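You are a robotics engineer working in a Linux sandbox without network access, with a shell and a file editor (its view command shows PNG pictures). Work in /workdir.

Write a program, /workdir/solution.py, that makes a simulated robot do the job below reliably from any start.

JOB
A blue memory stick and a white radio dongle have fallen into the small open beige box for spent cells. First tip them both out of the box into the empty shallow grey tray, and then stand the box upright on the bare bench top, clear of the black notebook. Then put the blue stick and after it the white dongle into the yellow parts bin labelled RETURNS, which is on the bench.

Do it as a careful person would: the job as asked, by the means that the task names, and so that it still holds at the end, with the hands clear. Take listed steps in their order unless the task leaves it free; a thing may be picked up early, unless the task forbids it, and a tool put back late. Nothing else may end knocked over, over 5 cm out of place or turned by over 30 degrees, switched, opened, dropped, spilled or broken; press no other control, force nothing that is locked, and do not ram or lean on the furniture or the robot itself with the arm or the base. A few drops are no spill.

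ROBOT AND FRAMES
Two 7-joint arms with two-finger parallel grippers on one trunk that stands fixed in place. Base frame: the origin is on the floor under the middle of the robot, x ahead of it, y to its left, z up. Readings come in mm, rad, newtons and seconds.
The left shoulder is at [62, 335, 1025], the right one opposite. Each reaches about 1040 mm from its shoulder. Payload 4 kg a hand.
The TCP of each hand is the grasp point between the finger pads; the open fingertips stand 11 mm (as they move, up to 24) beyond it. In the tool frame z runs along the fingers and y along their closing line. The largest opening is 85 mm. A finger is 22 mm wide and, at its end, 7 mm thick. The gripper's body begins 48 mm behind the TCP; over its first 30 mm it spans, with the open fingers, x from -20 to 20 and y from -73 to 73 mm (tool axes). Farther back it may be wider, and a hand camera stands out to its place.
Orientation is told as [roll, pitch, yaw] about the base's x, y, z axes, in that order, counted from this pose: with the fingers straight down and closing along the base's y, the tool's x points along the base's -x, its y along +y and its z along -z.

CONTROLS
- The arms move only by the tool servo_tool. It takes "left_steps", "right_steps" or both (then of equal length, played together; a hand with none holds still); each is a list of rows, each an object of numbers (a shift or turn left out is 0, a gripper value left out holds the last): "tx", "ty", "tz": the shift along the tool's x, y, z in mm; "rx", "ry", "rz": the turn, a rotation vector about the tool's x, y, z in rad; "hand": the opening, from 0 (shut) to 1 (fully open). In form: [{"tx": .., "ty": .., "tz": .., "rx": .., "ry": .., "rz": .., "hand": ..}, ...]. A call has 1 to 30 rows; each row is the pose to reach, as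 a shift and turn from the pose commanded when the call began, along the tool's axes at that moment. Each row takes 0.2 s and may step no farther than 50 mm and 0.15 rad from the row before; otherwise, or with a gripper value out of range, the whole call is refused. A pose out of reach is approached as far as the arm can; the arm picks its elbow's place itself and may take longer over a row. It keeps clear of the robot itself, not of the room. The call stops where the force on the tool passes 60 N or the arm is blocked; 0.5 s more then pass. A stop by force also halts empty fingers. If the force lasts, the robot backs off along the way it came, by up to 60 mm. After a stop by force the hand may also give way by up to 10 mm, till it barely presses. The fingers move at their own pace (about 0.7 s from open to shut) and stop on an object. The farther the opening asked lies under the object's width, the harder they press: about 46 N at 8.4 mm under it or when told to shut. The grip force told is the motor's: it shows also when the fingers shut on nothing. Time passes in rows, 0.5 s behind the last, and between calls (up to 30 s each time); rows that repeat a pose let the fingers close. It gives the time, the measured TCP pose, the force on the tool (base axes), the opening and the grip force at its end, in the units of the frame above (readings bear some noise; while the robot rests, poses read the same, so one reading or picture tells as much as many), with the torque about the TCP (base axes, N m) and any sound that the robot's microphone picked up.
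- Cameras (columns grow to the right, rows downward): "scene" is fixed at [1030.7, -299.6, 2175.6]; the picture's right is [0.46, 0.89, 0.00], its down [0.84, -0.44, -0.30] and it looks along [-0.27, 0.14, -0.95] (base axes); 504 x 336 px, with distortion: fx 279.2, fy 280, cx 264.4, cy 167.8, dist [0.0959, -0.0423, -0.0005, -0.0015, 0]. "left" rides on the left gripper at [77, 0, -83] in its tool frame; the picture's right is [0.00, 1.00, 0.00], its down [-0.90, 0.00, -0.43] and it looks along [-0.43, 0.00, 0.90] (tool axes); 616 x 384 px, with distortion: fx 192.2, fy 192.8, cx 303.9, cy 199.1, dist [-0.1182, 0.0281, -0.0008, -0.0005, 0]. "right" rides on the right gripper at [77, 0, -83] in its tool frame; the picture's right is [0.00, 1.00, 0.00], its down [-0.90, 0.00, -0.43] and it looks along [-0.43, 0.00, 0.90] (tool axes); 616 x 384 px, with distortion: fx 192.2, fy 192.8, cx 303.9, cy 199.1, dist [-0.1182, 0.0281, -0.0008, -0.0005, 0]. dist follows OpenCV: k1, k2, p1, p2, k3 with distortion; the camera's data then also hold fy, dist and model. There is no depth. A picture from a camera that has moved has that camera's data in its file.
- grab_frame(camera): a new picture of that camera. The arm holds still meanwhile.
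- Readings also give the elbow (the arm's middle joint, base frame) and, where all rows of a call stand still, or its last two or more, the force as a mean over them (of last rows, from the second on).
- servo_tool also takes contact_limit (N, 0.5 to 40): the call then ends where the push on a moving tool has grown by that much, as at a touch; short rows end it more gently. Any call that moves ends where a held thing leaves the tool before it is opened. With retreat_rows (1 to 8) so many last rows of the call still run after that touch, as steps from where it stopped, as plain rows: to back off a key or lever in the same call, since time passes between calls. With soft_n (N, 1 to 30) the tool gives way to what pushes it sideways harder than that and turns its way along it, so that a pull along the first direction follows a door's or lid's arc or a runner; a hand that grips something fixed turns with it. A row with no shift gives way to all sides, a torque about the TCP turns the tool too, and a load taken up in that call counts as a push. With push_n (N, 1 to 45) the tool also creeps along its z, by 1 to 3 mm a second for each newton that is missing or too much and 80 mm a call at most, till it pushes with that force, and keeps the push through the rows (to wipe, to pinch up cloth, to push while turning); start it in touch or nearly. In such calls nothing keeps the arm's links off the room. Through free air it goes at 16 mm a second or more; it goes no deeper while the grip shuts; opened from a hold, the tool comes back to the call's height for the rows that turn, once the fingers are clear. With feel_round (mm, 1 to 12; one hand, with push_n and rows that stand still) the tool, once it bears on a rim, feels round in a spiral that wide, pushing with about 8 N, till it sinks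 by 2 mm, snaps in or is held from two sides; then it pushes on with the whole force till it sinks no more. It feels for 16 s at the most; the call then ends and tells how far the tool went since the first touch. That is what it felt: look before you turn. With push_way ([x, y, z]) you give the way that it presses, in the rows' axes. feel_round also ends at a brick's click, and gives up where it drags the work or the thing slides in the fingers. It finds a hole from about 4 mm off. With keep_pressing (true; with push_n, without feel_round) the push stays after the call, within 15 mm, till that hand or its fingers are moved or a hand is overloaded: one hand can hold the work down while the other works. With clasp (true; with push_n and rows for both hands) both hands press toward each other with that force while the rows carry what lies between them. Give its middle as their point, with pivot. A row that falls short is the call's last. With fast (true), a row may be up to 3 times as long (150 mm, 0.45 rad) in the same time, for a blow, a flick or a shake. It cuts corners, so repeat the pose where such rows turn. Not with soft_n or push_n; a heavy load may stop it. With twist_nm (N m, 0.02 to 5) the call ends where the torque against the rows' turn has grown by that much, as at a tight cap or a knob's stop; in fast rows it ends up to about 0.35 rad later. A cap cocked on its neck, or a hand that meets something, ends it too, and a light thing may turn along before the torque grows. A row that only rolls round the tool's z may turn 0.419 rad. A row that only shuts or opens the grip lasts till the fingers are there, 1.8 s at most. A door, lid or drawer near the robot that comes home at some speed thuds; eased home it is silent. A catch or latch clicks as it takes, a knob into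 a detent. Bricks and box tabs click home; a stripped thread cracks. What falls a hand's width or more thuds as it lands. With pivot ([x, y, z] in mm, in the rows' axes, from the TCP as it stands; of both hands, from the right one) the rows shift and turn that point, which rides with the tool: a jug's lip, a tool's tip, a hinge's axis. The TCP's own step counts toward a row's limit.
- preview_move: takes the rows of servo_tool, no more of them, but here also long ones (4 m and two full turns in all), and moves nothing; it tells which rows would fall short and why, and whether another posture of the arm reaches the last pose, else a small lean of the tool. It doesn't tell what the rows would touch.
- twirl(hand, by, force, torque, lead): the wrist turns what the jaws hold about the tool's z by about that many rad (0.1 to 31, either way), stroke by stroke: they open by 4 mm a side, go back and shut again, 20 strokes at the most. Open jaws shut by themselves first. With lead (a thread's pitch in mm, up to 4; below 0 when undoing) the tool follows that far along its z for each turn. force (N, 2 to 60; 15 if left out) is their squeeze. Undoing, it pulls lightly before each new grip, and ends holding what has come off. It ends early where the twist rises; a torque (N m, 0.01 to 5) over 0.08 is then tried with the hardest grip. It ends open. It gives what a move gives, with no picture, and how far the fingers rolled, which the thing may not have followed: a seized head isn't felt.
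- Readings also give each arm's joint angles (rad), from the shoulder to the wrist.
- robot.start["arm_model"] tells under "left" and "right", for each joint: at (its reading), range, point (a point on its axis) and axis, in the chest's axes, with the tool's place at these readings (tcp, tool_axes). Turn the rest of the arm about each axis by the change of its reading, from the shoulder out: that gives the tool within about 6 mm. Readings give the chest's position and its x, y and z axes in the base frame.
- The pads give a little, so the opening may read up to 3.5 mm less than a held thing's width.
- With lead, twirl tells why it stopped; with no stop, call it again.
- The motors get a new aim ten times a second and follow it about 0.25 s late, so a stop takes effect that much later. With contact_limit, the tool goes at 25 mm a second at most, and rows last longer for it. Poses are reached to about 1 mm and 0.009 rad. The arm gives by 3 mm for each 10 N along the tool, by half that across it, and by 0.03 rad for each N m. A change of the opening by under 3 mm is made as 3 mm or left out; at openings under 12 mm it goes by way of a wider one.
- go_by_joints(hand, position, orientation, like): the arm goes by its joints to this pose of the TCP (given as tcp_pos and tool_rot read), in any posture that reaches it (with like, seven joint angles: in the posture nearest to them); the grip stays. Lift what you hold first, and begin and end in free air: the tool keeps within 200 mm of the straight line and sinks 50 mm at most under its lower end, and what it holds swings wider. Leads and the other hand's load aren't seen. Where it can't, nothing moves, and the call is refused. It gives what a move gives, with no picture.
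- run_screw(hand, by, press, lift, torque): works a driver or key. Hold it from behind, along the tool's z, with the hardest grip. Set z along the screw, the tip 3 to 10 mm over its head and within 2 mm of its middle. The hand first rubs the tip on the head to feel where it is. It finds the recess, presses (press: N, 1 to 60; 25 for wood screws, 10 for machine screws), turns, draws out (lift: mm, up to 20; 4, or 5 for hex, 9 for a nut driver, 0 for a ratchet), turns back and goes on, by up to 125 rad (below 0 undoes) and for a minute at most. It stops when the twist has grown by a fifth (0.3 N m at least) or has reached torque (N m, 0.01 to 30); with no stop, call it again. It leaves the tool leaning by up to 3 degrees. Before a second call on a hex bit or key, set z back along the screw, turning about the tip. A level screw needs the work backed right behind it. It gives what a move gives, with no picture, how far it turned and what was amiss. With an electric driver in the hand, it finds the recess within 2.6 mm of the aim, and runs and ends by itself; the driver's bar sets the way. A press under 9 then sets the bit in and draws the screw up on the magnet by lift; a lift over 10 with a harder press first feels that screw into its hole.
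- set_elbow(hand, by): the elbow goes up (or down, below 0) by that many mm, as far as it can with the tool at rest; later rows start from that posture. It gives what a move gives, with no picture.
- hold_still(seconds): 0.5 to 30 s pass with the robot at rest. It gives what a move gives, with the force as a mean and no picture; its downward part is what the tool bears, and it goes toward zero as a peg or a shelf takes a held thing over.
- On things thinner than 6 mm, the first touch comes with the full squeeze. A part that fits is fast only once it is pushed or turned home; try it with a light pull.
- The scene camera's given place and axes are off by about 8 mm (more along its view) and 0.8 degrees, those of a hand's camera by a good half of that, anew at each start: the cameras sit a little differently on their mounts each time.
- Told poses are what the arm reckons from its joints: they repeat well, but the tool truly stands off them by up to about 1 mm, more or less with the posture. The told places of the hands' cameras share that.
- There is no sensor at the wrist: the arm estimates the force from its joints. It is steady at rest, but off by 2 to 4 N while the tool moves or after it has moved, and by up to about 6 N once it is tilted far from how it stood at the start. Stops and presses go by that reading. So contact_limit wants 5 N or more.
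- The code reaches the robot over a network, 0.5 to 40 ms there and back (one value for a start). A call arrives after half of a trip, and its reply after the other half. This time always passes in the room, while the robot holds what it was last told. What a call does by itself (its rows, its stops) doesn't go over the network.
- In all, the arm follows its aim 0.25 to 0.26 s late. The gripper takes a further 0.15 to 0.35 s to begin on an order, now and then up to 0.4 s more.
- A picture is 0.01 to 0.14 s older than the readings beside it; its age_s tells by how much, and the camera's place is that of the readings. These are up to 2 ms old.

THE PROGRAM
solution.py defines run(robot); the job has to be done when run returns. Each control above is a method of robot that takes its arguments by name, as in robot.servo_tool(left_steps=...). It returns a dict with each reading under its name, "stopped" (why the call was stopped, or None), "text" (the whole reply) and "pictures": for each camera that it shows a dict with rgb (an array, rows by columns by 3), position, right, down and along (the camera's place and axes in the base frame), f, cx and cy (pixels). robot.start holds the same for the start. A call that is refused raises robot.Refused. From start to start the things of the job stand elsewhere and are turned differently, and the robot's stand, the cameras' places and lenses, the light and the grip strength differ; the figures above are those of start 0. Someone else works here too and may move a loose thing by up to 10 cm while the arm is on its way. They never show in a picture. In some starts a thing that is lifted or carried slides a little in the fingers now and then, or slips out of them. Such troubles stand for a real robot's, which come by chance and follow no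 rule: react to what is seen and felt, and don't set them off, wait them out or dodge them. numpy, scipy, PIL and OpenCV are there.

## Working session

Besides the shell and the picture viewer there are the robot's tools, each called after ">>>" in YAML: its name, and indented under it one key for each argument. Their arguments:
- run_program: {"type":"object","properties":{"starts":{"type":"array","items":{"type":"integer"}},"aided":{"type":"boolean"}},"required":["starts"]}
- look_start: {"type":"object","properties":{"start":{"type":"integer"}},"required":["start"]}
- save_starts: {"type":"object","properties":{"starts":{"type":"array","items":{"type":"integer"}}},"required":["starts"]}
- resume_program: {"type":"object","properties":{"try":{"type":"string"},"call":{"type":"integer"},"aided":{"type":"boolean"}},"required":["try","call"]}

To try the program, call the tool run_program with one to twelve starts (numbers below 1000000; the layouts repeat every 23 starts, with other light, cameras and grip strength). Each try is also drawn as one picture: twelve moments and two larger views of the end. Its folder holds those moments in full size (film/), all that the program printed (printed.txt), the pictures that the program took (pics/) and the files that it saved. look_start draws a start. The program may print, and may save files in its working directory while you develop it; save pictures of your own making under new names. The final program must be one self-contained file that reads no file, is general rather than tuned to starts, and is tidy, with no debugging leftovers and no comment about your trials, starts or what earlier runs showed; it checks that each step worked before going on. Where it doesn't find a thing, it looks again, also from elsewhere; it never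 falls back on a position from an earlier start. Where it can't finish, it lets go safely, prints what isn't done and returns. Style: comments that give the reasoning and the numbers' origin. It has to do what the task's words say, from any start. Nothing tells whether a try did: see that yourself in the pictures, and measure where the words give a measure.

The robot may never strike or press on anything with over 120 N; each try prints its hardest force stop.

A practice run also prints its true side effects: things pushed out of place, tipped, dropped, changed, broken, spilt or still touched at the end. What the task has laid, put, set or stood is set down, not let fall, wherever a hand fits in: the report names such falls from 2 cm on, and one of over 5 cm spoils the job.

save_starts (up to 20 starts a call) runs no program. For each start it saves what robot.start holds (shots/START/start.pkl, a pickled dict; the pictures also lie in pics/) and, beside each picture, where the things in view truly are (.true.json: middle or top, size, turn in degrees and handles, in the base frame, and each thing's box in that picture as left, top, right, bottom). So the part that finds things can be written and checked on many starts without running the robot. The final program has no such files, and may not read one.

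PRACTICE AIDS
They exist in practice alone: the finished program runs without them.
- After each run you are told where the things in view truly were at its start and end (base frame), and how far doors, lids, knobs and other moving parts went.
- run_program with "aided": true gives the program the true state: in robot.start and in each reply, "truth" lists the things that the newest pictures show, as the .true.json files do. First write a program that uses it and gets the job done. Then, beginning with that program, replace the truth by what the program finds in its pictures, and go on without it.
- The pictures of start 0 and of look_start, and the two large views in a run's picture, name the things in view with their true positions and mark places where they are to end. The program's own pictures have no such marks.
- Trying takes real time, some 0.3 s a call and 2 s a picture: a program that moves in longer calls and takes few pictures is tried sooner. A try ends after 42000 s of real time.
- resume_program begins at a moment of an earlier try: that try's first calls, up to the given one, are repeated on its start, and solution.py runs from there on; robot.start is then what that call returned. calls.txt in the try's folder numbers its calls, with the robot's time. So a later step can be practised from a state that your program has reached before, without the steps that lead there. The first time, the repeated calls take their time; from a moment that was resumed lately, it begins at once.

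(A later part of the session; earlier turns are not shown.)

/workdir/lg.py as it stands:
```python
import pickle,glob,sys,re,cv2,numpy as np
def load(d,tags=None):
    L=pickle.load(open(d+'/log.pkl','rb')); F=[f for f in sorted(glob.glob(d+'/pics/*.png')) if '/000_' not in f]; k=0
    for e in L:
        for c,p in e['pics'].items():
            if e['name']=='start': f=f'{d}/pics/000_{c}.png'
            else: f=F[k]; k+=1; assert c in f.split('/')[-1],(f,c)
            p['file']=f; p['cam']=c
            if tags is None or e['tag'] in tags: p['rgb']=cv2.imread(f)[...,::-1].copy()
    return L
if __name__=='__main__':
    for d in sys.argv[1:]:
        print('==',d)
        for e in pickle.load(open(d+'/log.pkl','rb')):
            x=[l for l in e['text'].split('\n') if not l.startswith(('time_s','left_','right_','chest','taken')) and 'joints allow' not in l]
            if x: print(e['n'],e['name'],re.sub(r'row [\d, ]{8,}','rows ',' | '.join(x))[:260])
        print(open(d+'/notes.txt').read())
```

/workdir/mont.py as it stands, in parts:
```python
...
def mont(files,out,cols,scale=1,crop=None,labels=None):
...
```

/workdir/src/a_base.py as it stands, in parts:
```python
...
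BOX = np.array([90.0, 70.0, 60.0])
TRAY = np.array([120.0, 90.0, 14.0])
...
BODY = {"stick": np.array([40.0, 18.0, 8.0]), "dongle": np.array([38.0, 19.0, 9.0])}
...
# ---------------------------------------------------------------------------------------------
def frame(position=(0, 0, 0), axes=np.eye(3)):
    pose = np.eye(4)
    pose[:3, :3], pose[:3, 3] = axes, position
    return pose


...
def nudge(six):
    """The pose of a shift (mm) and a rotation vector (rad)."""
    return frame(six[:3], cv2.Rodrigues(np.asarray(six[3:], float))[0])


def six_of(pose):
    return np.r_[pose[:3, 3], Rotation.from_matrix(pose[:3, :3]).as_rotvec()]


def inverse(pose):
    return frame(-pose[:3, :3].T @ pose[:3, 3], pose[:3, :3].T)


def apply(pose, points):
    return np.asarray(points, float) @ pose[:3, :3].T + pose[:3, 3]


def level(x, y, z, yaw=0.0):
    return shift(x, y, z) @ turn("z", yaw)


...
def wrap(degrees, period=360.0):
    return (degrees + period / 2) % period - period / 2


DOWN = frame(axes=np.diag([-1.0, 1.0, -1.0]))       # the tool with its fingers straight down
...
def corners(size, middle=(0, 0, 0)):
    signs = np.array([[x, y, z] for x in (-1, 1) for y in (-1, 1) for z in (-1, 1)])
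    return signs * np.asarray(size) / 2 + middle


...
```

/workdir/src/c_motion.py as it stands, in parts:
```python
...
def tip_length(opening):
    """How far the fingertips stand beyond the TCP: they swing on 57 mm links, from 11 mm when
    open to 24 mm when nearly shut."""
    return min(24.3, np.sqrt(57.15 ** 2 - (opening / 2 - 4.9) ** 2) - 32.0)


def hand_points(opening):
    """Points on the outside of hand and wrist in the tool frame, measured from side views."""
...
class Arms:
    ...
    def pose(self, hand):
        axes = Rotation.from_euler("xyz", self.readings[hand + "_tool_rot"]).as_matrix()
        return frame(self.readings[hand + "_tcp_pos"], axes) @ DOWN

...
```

View /workdir/m1.png

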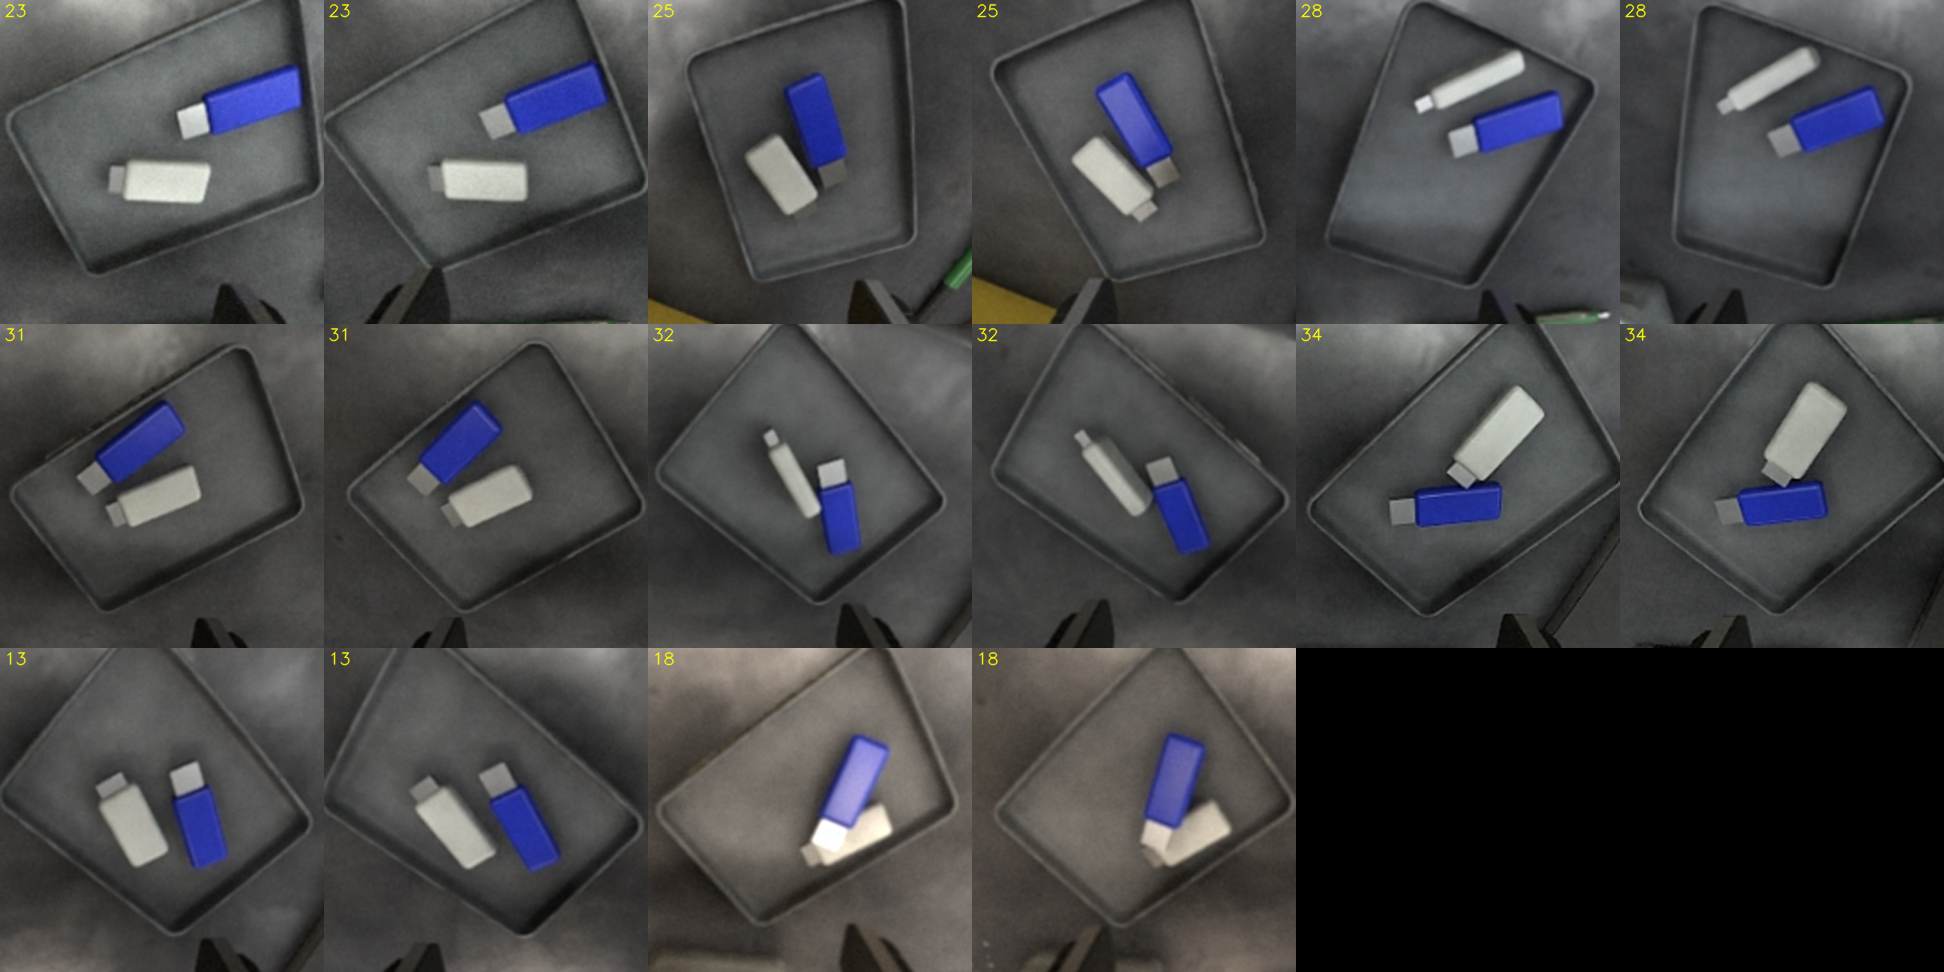

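```bash
cd /workdir && cat > src/e_camera.py <<'E'


# ---------------------------------------------------------------------------------------------
# The hands' cameras
# ---------------------------------------------------------------------------------------------
WIDEST = 2.3        # tangent of the widest angle for which the lens model is trusted


class View:
    """A picture, with the pose of its camera corrected by `mount` (in the camera's own axes)."""

    def __init__(self, picture, hand_pose, opening, mount=np.eye(4)):
        axes = np.array([picture[k] for k in ("right", "down", "along")], float).T
        self.told = frame(picture["position"], Rotation.from_matrix(axes).as_matrix())
        self.pose = self.told @ mount
        self.hand_pose = hand_pose
        self.focal = np.array([picture["f"], picture.get("fy", picture["f"])], float)
        self.centre = np.array([picture["cx"], picture["cy"]], float)
        self.lens = np.array(picture.get("dist", [0] * 5), float)
        self.rgb = np.asarray(picture["rgb"], np.float32)
        # Edges are judged on a log scale, which is the same in any light; 8 keeps the grain of
        # black things down.
        self.shade = np.log(self.rgb.mean(2) + 8)
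        self.clear = np.ones(self.shade.shape, np.float32)
        own = hand_points(opening)
        own = own[(own[:, 2] > -85) & (np.abs(own[:, 0]) < 25)]
        for part in [own[own[:, 2] < -45]] + [own[side * own[:, 1] >= 38 * (own[:, 2] < -45)]
                                              for side in (-1, 1)]:
            self.hide(apply(hand_pose, part), 10)

    def project(self, points):
        """Pixels of points of the base frame; those behind the camera fall outside the picture."""
        local = (np.asarray(points, float) - self.pose[:3, 3]) @ self.pose[:3, :3]
        across = np.hypot(local[..., 0], local[..., 1])
        depth = np.maximum(local[..., 2], across / WIDEST + 1e-9)
        x, y = local[..., 0] / depth, local[..., 1] / depth
        k1, k2, p1, p2, k3 = self.lens
        r2 = x * x + y * y
        gain = 1 + r2 * (k1 + r2 * (k2 + r2 * k3))
        bent = [x * gain + 2 * p1 * x * y + p2 * (r2 + 2 * x * x),
                y * gain + 2 * p2 * x * y + p1 * (r2 + 2 * y * y)]
        return np.stack(bent, -1) * self.focal + self.centre

    def rays(self, pixels):
        """Unit directions in the base frame through these pixels."""
        bent = (np.asarray(pixels, float).reshape(-1, 1, 2) - self.centre) / self.focal
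        flat = cv2.undistortPointsIter(bent, np.eye(3), self.lens, None, None,
                                       (cv2.TERM_CRITERIA_COUNT, 30, 0))[:, 0]
        local = np.c_[flat, np.ones(len(flat))]
        return local / np.linalg.norm(local, axis=1, keepdims=True) @ self.pose[:3, :3].T

    def hide(self, points, margin):
        """Marks what lies behind the hull of these points, and `margin` pixels round it."""
        hull = cv2.convexHull(self.project(points).round().astype(np.int32))
        cv2.fillConvexPoly(self.clear, hull, 0)
        cv2.polylines(self.clear, [hull], True, 0, 2 * margin)

    def read(self, image, points):
        """The image's values at points of the base frame; 0 outside the picture."""
        pixels = self.project(points).astype(np.float32)
        rows = pixels.reshape(-1, pixels.shape[-2], 2)
        values = cv2.remap(image, rows, None, cv2.INTER_LINEAR)
        return values.reshape(pixels.shape[:-1] + image.shape[2:])

    def sees(self, points):
        return self.read(self.clear, points) > 0.99


def grid(middle, half, step):
    """Points of a level square round `middle`, as a map whose rows run along y."""
    x, y = np.meshgrid(*[np.arange(-h, h + step / 2, step) for h in np.broadcast_to(half, 2)])
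    return np.stack([x, y, 0 * x], -1) + middle


def calibrate(views, height):
    """The camera's true place on its mount, from spots that show in pairs of views: only with
    the right correction do the two lines of sight to each spot meet. Gives the correction and
    the spots in space."""
    step, sift, spots = 1.25, cv2.SIFT_create(contrastThreshold=0.015), []
    plane = grid([*np.mean([view.pose[:2, 3] for view in views], 0), height], 420, step)
    for view in views:
        # Redrawn on the bench's plane, a spot looks much the same from every side.
        drawn = cv2.normalize(view.read(view.shade, plane).clip(3, 5.6), None, 0, 255,
                              cv2.NORM_MINMAX, cv2.CV_8U)
        usable = cv2.erode(view.sees(plane).astype(np.uint8), np.ones((13, 13), np.uint8))
        keys, looks = sift.detectAndCompute(drawn, usable)
        # SIFT reports its spots a quarter of a pixel too far along both axes.
        places = plane[0, 0] + step * np.array([(*np.subtract(k.pt, 0.25), 0) for k in keys])
        sights = view.rays(view.project(places)) @ view.pose[:3, :3]
        spots.append((places, sights, looks, np.array([k.angle for k in keys])))
    pairs = []
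    for (i, a), (j, b) in itertools.combinations(enumerate(spots), 2):
        for best, second in cv2.BFMatcher().knnMatch(a[2], b[2], 2):
            m, n = best.queryIdx, best.trainIdx
            if (best.distance < 0.85 * second.distance and abs(wrap(a[3][m] - b[3][n])) < 25
                    and np.linalg.norm(a[0][m] - b[0][n]) < 100):
                pairs.append([i, j, *a[1][m], *b[1][n]])
    pairs = np.array(pairs).reshape(-1, 8)
    told = np.array([view.told for view in views])

    def meet(six):
        """How far each pair of lines misses, in pixels of 1/190 rad, and where they meet."""
        first, second = (told[pairs[:, k].astype(int)] @ nudge(six) for k in (0, 1))
        u = np.einsum("nij,nj->ni", first[:, :3, :3], pairs[:, 2:5])
        v = np.einsum("nij,nj->ni", second[:, :3, :3], pairs[:, 5:8])
        between, normal = second[:, :3, 3] - first[:, :3, 3], np.cross(u, v)
        spread = np.hypot(*[np.linalg.norm(np.cross(between, w), axis=1) for w in (u, v)])
        reach = (np.cross(between, v) * normal).sum(1) / (normal ** 2).sum(1)
        return 190 * (between * normal).sum(1) / spread, first[:, :3, 3] + reach[:, None] * u

    six, doubt = np.zeros(6), np.array([5, 5, 5, 0.008, 0.008, 0.008])
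    for scale in (4.0, 1.5, 0.5):
        six = optimize.least_squares(lambda s: np.r_[meet(s)[0], 0.4 * s / doubt], six,
                                     loss="cauchy", f_scale=scale, x_scale=doubt).x
    miss, points = meet(six)
    return nudge(six), points[np.abs(miss) < 0.8]
E
sed -i '1i import itertools\n' src/a_base.py
cat > dev.py <<'E'
import glob,lg,mont,numpy as np,cv2,time,pickle,os
exec(''.join(open(f).read() for f in sorted(glob.glob('/workdir/src/[a-i]_*.py'))))
NAMES={'box':'spent cell box','tray':'flashed board tray','bin':'parts bin','stick':'memory stick','dongle':'radio dongle','notebook':'notebook'}
def true(e,n):
    t=e['truth'][NAMES[n]]
    if n in BODY: return level(*t['centre'],t['yaw']+90)
    return level(*t['centre'][:2],t['foot_top_z'][0],t['yaw']+(90 if n in('bin','notebook') else 0))
def hpose(e,h):
    return frame(e['state'][h+'_tcp_pos'],Rotation.from_euler('xyz',e['state'][h+'_tool_rot']).as_matrix())@DOWN
def mkview(e,h,mount=np.eye(4)):
    return View(e['pics'][h],hpose(e,h),float(np.clip(e['state'][h+'_grip_width'],0,85)),mount)
RUNS=sorted(glob.glob('runs/010_*'))+['runs/009_start13','runs/009_start18']
np.set_printoptions(precision=2,suppress=True,linewidth=200)
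E
python3 - <<'E'
from dev import *
M={}
for d in RUNS:
    L=lg.load(d,tags=['survey'])
    for h in ('left','right'):
        V=[mkview(e,h) for e in L if e['tag']=='survey' and h in e['pics']]
        t=time.time(); m,P=calibrate(V,910); s=six_of(m); M[d,h]=m
        z=P[:,2]; near=z[abs(z-912)<8]
        print(d[-2:],h,len(V),len(P),s[:3],np.degrees(s[3:]),len(near),round(np.median(near),1),round(time.time()-t,1))
pickle.dump(M,open('mounts.pkl','wb'))
mont.mont([(v.rgb*(0.4+0.6*v.clear[...,None])+60*(1-v.clear[...,None])*[0,0,1]).astype(np.uint8)[...,::-1] for v in V[:2]],'m1.png',2)
E
```

```text
23 left 4 129 [ 0.27 -1.67  6.65] [-0.41 -0.41  0.73] 35 911.8 0.9
23 right 4 148 [-2.05  7.41  8.06] [ 0.37  0.21 -0.28] 44 916.4 0.8
numpy/_core/fromnumeric.py:3860: RuntimeWarning: Mean of empty slice.
  return _methods._mean(a, axis=axis, dtype=dtype,
numpy/_core/_methods.py:144: RuntimeWarning: invalid value encountered in scalar divide
  ret = ret.dtype.type(ret / rcount)
Traceback (most recent call last):
  File "<stdin>", line 7, in <module>
  File "<string>", line 454, in calibrate
TypeError: Value after * must be an iterable, not numpy.float64
```

View /workdir/m1.png

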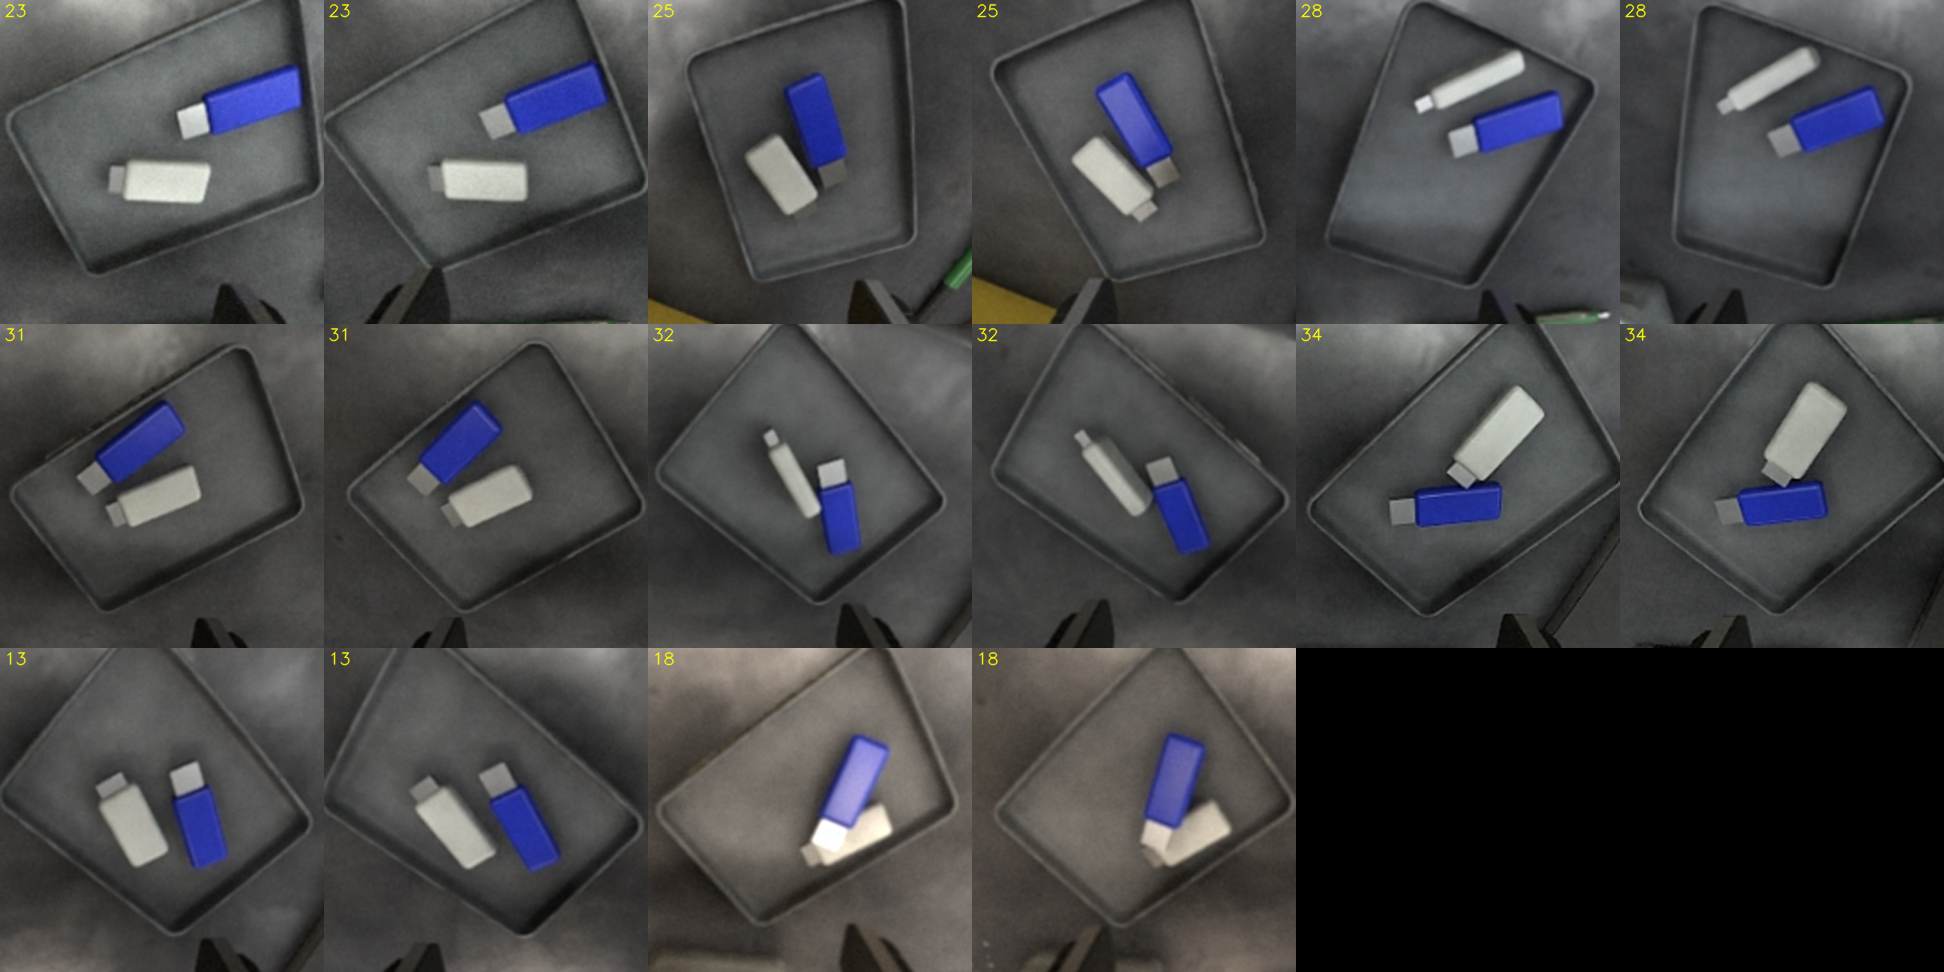

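```bash
cd /workdir && rm m1.png; python3 - <<'E'
from dev import *
M={}
for d in RUNS:
    L=lg.load(d,tags=['survey'])
    for h in ('left','right'):
        V=[mkview(e,h) for e in L if e['tag']=='survey' and h in e['pics']]
        if len(V)<3: print(d,h,len(V)); continue
        t=time.time(); m,P=calibrate(V,910); s=six_of(m); M[d,h]=m
        z=P[:,2]; near=z[abs(z-912)<8]
        print(d[-2:],h,len(V),len(P),s[:3],np.degrees(s[3:]),len(near),round(np.median(near),1),round(time.time()-t,1))
pickle.dump(M,open('mounts.pkl','wb'))
mont.mont([(v.rgb*(0.4+0.6*v.clear[...,None])+60*(1-v.clear[...,None])*[0,0,1]).astype(np.uint8)[...,::-1] for v in V[:2]],'m1.png',2)
E
python3 lg.py runs/010_start25 | cut -c1-200 | head
```

```text
23 left 4 129 [ 0.27 -1.67  6.65] [-0.41 -0.41  0.73] 35 911.8 1.1
23 right 4 148 [-2.05  7.41  8.06] [ 0.37  0.21 -0.28] 44 916.4 0.9
runs/010_start24 left 0
runs/010_start24 right 0
25 left 4 210 [ 3.33 -2.73  8.43] [-1.5  -0.25  0.29] 44 911.3 1.2
25 right 4 165 [-4.15  2.12 -2.86] [-0.38  0.55 -0.06] 78 914.0 0.9
26 left 4 239 [ 0.78  2.72 -8.39] [-0.32  0.37 -0.  ] 92 915.4 1.0
26 right 4 270 [ 0.08  2.12 -6.8 ] [-0.04  0.36 -0.29] 147 913.0 0.8
27 left 4 180 [ 4.25  6.08 -3.16] [-0.27  0.06 -0.2 ] 98 912.6 0.7
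27 right 4 215 [ 1.13 -1.28 -5.71] [ 0.04 -0.31  0.12] 110 912.4 0.7
28 left 4 212 [ 0.09 -1.11  4.26] [ 0.2   0.02 -0.02] 50 913.2 0.8
28 right 4 245 [ 3.54 -0.77 -5.6 ] [-0.28  0.14 -0.02] 135 911.3 0.7
29 left 4 143 [ -0.82 -13.83   2.05] [-0.99  0.82 -1.02] 17 910.3 0.7
29 right 4 264 [ 2.1  -5.17  4.46] [-0.35 -0.09 -0.46] 143 913.1 0.8
30 left 4 286 [ 0.11  1.57 -0.76] [-0.44  0.42 -0.24] 134 912.6 0.8
30 right 4 273 [-2.88  4.25 -3.09] [-0.15 -0.16  0.37] 127 913.0 1.0
31 left 4 217 [ 5.2  -3.48  2.97] [-0.79 -0.04 -0.07] 87 911.9 0.9
31 right 4 391 [-1.96 -2.69 -9.2 ] [ 0.37  0.35 -0.41] 198 912.0 1.2
32 left 4 162 [ 8.16 -4.27 -0.23] [-0.96 -0.2  -0.52] 45 910.0 0.9
32 right 4 382 [ 0.75  2.01 -9.35] [-0.12  0.14 -0.18] 254 910.6 0.9
33 left 4 182 [ 6.58  0.52 -0.97] [ 0.29 -0.7  -0.48] 70 911.8 0.9
33 right 4 230 [-3.05  1.79  1.54] [-0.62  0.65  0.01] 93 912.7 1.0
34 left 4 305 [ 0.11  0.92 -3.26] [ 0.17 -0.18 -0.23] 119 913.3 1.1
34 right 4 269 [-1.02  0.26  2.22] [ 0.25  0.04 -0.34] 130 913.2 0.9
13 left 4 191 [ 6.87 -5.54  4.31] [-0.98 -0.82 -1.54] 35 911.4 0.9
13 right 4 312 [ 1.47 -0.42  4.68] [-0.07  0.28  0.62] 198 910.6 0.8
18 left 4 189 [ 2.89 -5.14  7.14] [-1.5  -0.35 -0.38] 71 913.6 0.8
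18 right 4 279 [-0.56  2.89 -5.73] [-0.13 -0.18  0.01] 151 909.8 0.7
== runs/010_start25
60 servo_tool stopped in row 7 (left hand): the force on the tool changed by as much as was asked; the commanded pose now lies on the row's line, as far along as the tool got
98 servo_tool stopped in row 11 (right hand): the force on the tool changed by as much as was asked; the commanded pose now lies on the row's line, as far along as the tool got
135 servo_tool stopped in row 10 (right hand): the force on the tool changed by as much as was asked; the commanded pose now lies on the row's line, as far along as the tool got
[40] inhand [-5.59, -0.04, 18.85] 0 70.4
[42] inhand [-5.61, 0.64, 19.17] 0 70.4
[46] pour 160 38 26.92
[47] inhand [-5.52, 0.27, 18.97] 75 70.4
[50] inhand [-5.94, -0.24, 19.16] 90 70.4
[52] inhand [-6.09, 0.07, 19.49] 128 70.4
```

View /workdir/m1.png

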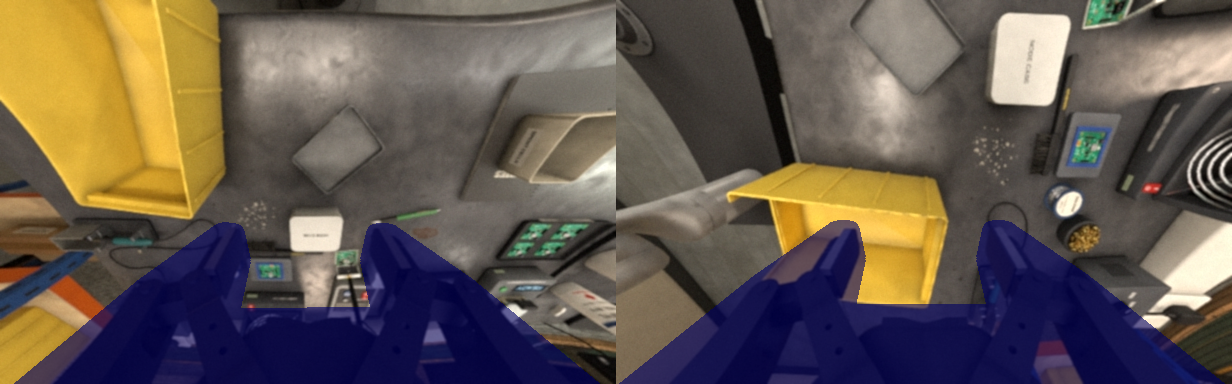

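```bash
cd /workdir && python3 lg.py runs/010_start24 | cut -c1-260 | head -5; cat > src/f_things.py <<'E'


# ---------------------------------------------------------------------------------------------
# Finding the tray, the box, the notebook and the bin
# ---------------------------------------------------------------------------------------------
def outline(size, inset, gap):
    """Points along the four straight sides of a thing's top, and their outward normals."""
    points, normals = [], []
    for along, across in ((0, 1), (1, 0)):
        for side in (-1, 1):
            span = size[along] / 2 - 7         # short of the rounded corners
            for place in np.linspace(-span, span, int(2 * span / gap)):
                normals.append(side * np.eye(3)[across])
                points.append(place * np.eye(3)[along] + [0, 0, size[2]]
                              + (size[across] / 2 - inset) * normals[-1])
    return np.array(points), np.array(normals)


def rim_match(views, size):
    """A function that tells how well a bright rim shows at a pose, from about 0 to 1."""
    points, normals = outline(size, 1.2, 3.0)
    probes = np.array([points, points - 3.0 * normals, points + 3.0 * normals])
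    images = [cv2.merge([cv2.GaussianBlur(view.shade, None, 0.7), view.clear]) for view in views]

    def match(pose):
        seen = np.array([view.read(image, apply(pose, probes)) for view, image in zip(views, images)])
        (rim, inner, outer), weight = seen[..., 0].transpose(1, 0, 2), seen[..., 1].min(1) ** 8
        ridge = np.tanh((rim - inner) / 0.15) + np.tanh((rim - outer) / 0.15)
        return (ridge * weight).sum() / 2 / max(weight.sum(), len(points) / 2)
    return match


def climb(score, steps, start=None):
    """The numbers at which `score` is highest, sought from 0 with these first steps."""
    start = np.zeros(len(steps)) if start is None else start
    for scale in (1.0, 0.4):
        simplex = start + scale * np.vstack([np.zeros(len(steps)), np.diag(steps)])
        best = optimize.minimize(lambda x: -score(x), start, method="Nelder-Mead", options={
            "initial_simplex": simplex, "xatol": 0.03, "fatol": np.inf, "maxfev": 80 * len(steps)})
        start = best.x
    return best.x, -best.fun
E
cat > /tmp/gt.py <<'E'
from dev import *
M=pickle.load(open('mounts.pkl','rb')); G={}
for d in RUNS:
    L=lg.load(d,tags=['survey','box','boxpre','items'])
    for h in ('left','right'):
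        if (d,h) not in M: continue
        E=[e for e in L if e['tag'] in('survey','box','boxpre','items') and h in e['pics']][:9]
        V=[mkview(e,h) for e in E]
        T=[(rim_match([v],s),true(e,n)) for v,e in zip(V,E) for n,s in (('tray',TRAY),('box',BOX)) if NAMES[n] in e['seen'] and e['seen'][NAMES[n]]['tilt']<1]
        def sc(x):
            m=nudge(np.r_[x[:3],x[3:]/200])
            for v in V: v.pose=v.told@m
            return np.mean([f(p) for f,p in T])
        s0=six_of(M[d,h])*[1,1,1,200,200,200]
        c=[climb(sc,[2]*6,s) for s in (s0,s0*0.5,0*s0)]
        x,b=max(c,key=lambda a:a[1]); x,b=climb(sc,[1]*6,x)
        G[d,h]=nudge(np.r_[x[:3],x[3:]/200])
        tcp=np.array([0,-38,127.]); err=apply(M[d,h],tcp)-apply(G[d,h],tcp)
        print(d[-2:],h,len(V),x[:3],np.degrees(x[3:]/200),round(b,2),round(sc(s0),2),round(sc(0*s0),2),'err',err)
pickle.dump(G,open('mounts_true.pkl','wb'))
E
time python3 - < /tmp/gt.py
```

```text
== runs/010_start24

cpu 0

23 left 8 [0.62 5.39 2.69] [ 0.5  -0.2  -0.33] 0.34 -0.01 0.1 err [-0.12 -5.06  4.56]
23 right 9 [-3.17  4.16  7.57] [-0.12  0.15  0.12] 0.38 0.11 0.01 err [0.96 2.16 0.17]
25 left 8 [-1.03 -0.56  1.19] [0.09 0.37 0.59] 0.19 0.08 0.08 err [2.77 1.36 8.26]
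25 right 9 [-3.52  2.85 -5.43] [-0.44  0.42  0.05] 0.41 0.3 0.0 err [-0.42 -0.86  2.54]
26 left 8 [  2.23   2.33 -10.51] [-0.47  0.16 -0.05] 0.53 0.41 0.04 err [-0.94  0.06  2.02]
26 right 4 [ 0.68  1.92 -4.57] [ 0.05  0.35 -0.5 ] 0.29 0.11 -0.01 err [-0.41  0.4  -2.17]
27 left 6 [ 6.    4.99 -0.07] [-0.36 -0.21 -0.09] 0.4 0.28 -0.12 err [-1.23  0.9  -3.15]
27 right 4 [ 0.93 -2.14 -6.29] [-0.19 -0.34  0.19] 0.31 0.26 -0.06 err [0.21 0.35 0.43]
28 left 8 [-0.16  1.86  4.75] [ 0.63  0.08 -0.06] 0.47 0.38 0.27 err [ 0.14 -2.01 -0.19]
28 right 9 [ 3.13 -0.94 -7.07] [-0.45  0.11  0.05] 0.36 0.31 0.04 err [ 0.44 -0.2   1.35]
29 left 6 [-3.41 -2.04 -0.61] [0.8  0.51 0.3 ] 0.42 -0.02 0.05 err [ 2.42 -7.82  3.85]
29 right 4 [ 1.88 -5.4   2.83] [-0.62 -0.19 -0.05] 0.33 0.14 -0.03 err [ 0.17 -0.36  1.45]
30 left 6 [0.4  2.48 0.26] [-0.1   0.29 -0.06] 0.55 0.48 0.02 err [-0.13 -0.14 -0.79]
30 right 4 [-3.33  2.35 -3.26] [-0.53 -0.19  0.69] 0.37 0.21 0.01 err [ 0.31  1.06 -0.08]
31 left 8 [3.68 0.07 1.52] [-0.32  0.04  0.08] 0.43 0.12 -0.06 err [ 1.25 -2.51  1.76]
31 right 9 [-1.9  -0.99 -9.79] [0.5  0.18 0.02] 0.36 0.19 -0.04 err [ 0.01 -1.41  0.67]
32 left 8 [ 7.08 -0.06 -3.25] [-0.62 -0.24  0.17] 0.43 0.15 0.05 err [ 0.72 -3.44  3.24]
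32 right 9 [ -0.84   3.81 -10.61] [ 0.09  0.29 -0.04] 0.38 0.11 0.01 err [ 1.17 -1.32  1.4 ]
33 left 4 [ 4.64 -3.15 -2.74] [-0.41 -0.63 -0.13] 0.53 0.28 0.12 err [1.55 2.12 1.31]
33 right 4 [-2.48  2.43  0.06] [-0.64  0.55  0.08] 0.35 0.22 -0.0 err [-0.41 -0.69  1.46]
34 left 8 [ 1.46  0.42 -0.79] [ 0.22 -0.32 -0.24] 0.4 0.22 0.28 err [-1.05  0.61 -2.43]
34 right 9 [-2.65  0.76  2.32] [ 0.26  0.16 -0.14] 0.44 0.25 0.04 err [ 1.24 -0.49 -0.09]
13 left 8 [-0.03 -1.22  1.78] [-0.29 -0.02  0.83] 0.12 0.02 0.01 err [ 3.58 -2.75  2.95]
13 right 9 [-0.24  0.87  2.72] [-0.05  0.38  0.93] 0.39 0.15 -0.02 err [ 1.31 -1.24  1.97]
18 left 8 [1.54 1.06 8.06] [-0.64 -0.31 -0.07] 0.46 0.12 0.04 err [ 1.09 -4.28 -0.39]
18 right 9 [ 0.08  3.96 -7.65] [-0.18 -0.41  0.26] 0.28 0.16 -0.02 err [-0.3  -1.19  1.89]
real	0m36.081s
user	0m35.957s
sys	0m0.288s
```

```bash
cd /workdir && cat runs/010_start24/printed.txt | tail -5; python3 - <<'E'
from dev import *
G=pickle.load(open('mounts_true.pkl','rb')); ims=[]
for d,h in [('runs/010_start23','right'),('runs/010_start28','right'),('runs/010_start30','left'),('runs/009_start18','left')]:
    L=lg.load(d,tags=['survey'])
    V=[mkview(e,h,G[d,h]) for e in L if e['tag']=='survey' and h in e['pics']]
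    m=np.mean([v.shade for v in V],0); v=V[0]
    im=(np.clip((m-2.9)/2,0,1)*255).astype(np.uint8)[210:384,150:470]
    im=cv2.cvtColor(cv2.resize(im,None,fx=3,fy=3,interpolation=cv2.INTER_CUBIC),cv2.COLOR_GRAY2BGR)
    for s in (-1,1):
        for u in v.project(apply(v.hand_pose,corners((22,7.5,37),(0,s*(42.5+3.75),tip_length(85)-18.5)))):
            cv2.circle(im,tuple(((u-[150,210]+0.5)*3-0.5).round().astype(int)),2,(0,0,255),-1)
    ims.append(im)
mont.mont(ims,'m1.png',2)
E
```

```text
                                     ~~~~^^^
  File "solution.py", line 376, in true
    t=SPY.T[NAMES[n]]
      ~~~~~^^^^^^^^^^
KeyError: 'notebook'
```

View /workdir/m1.png

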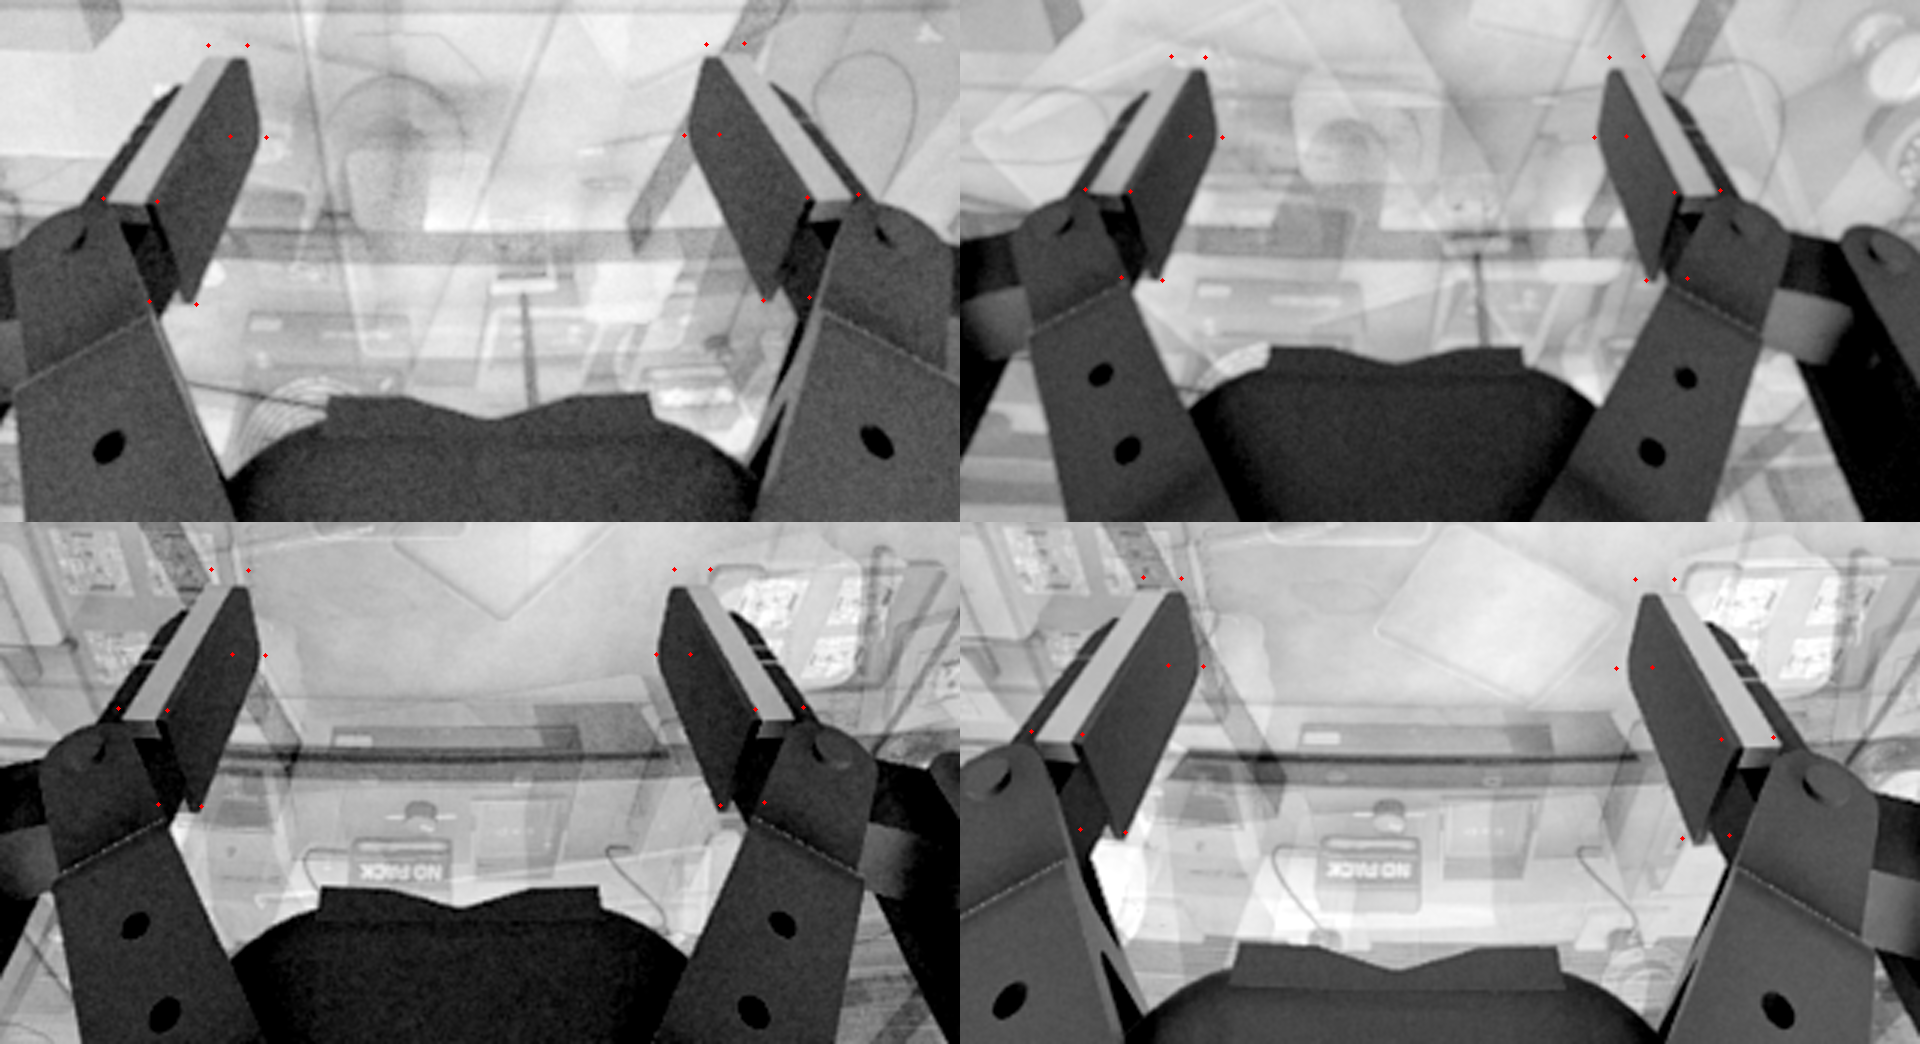

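```bash
cd /workdir && cat > /tmp/gm.py <<'E'
from dev import *
from scipy.sparse import lil_matrix
G=pickle.load(open('mounts_true.pkl','rb')); M=pickle.load(open('mounts.pkl','rb'))
cases=[]
for d in RUNS:
    L=lg.load(d,tags=['survey','box','boxpre','items'])
    for h in ('left','right'):
        if (d,h) not in G: continue
        E=[e for e in L if e['tag'] in('survey','box','boxpre','items') and h in e['pics']][:9]
        V=[mkview(e,h,G[d,h]) for e in E]
        mean=np.mean([v.shade for v,e in zip(V,E) if e['tag']=='survey'],0)
        R=[(k,true(e,n),s) for k,e in enumerate(E) for n,s in (('tray',TRAY),('box',BOX)) if NAMES[n] in e['seen'] and e['seen'][NAMES[n]]['tilt']<1]
        for v in V: v.rgb=None
        cases.append(dict(key=(d,h),V=V,mean=mean,R=R,m=six_of(G[d,h])))
pickle.dump([{**c,'V':[v.__dict__ for v in c['V']]} for c in cases],open('/tmp/cases.pkl','wb'))
# palm / link features: back-project for a look
c=cases[0]; v=c['V'][0]
for c in cases: 
    v=c['V'][0]; print(c['key'],six_of(inverse(v.hand_pose)@v.told),v.focal,v.centre)
E
python3 - < /tmp/gm.py | head -8
python3 - <<'E'
from dev import *
cases=pickle.load(open('/tmp/cases.pkl','rb'))
def mk(d): v=View.__new__(View); v.__dict__=d; return v
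acc={}
for x in (11,20,28):
    A=[]
    for c in cases:
        v=mk(c['V'][0]); y,z=np.meshgrid(np.arange(-60,60,0.2),np.arange(20,-75,-0.2))
        P=np.stack([0*y+x,y,z],-1); A.append(v.read(c['mean'],apply(v.hand_pose,P)))
    acc[x]=(np.clip((np.mean(A,0)-2.9)/2,0,1)*255).astype(np.uint8)
ims=[]
for x,a in acc.items():
    a=cv2.cvtColor(a,cv2.COLOR_GRAY2BGR)
    for k in range(0,600,50): a[::4,k]=(0,0,255)
    for k in range(0,475,50): a[k,::4]=(0,0,255)
    ims.append(a)
mont.mont(ims,'m1.png',3,labels=list(acc))
E
```

```text
('runs/010_start23', 'left') [ 77.97  -1.48 -83.67  -0.35  -0.35   1.54] [192.2 192.8] [303.9 199.1]
('runs/010_start23', 'right') [ 75.9    0.18 -82.14  -0.35  -0.35   1.54] [192.2 192.8] [303.9 199.1]
('runs/010_start25', 'left') [ 78.98   1.11 -83.08  -0.35  -0.35   1.54] [192.2 192.8] [303.9 199.1]
('runs/010_start25', 'right') [ 76.79  -1.1  -82.32  -0.35  -0.35   1.54] [192.2 192.8] [303.9 199.1]
('runs/010_start26', 'left') [ 76.21  -0.75 -83.11  -0.35  -0.35   1.54] [192.2 192.8] [303.9 199.1]
('runs/010_start26', 'right') [ 77.2    0.57 -82.44  -0.35  -0.35   1.54] [192.2 192.8] [303.9 199.1]
('runs/010_start27', 'left') [ 76.48  -1.53 -83.28  -0.35  -0.35   1.54] [192.2 192.8] [303.9 199.1]
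('runs/010_start27', 'right') [ 76.91   0.7  -82.31  -0.35  -0.35   1.54] [192.2 192.8] [303.9 199.1]
```

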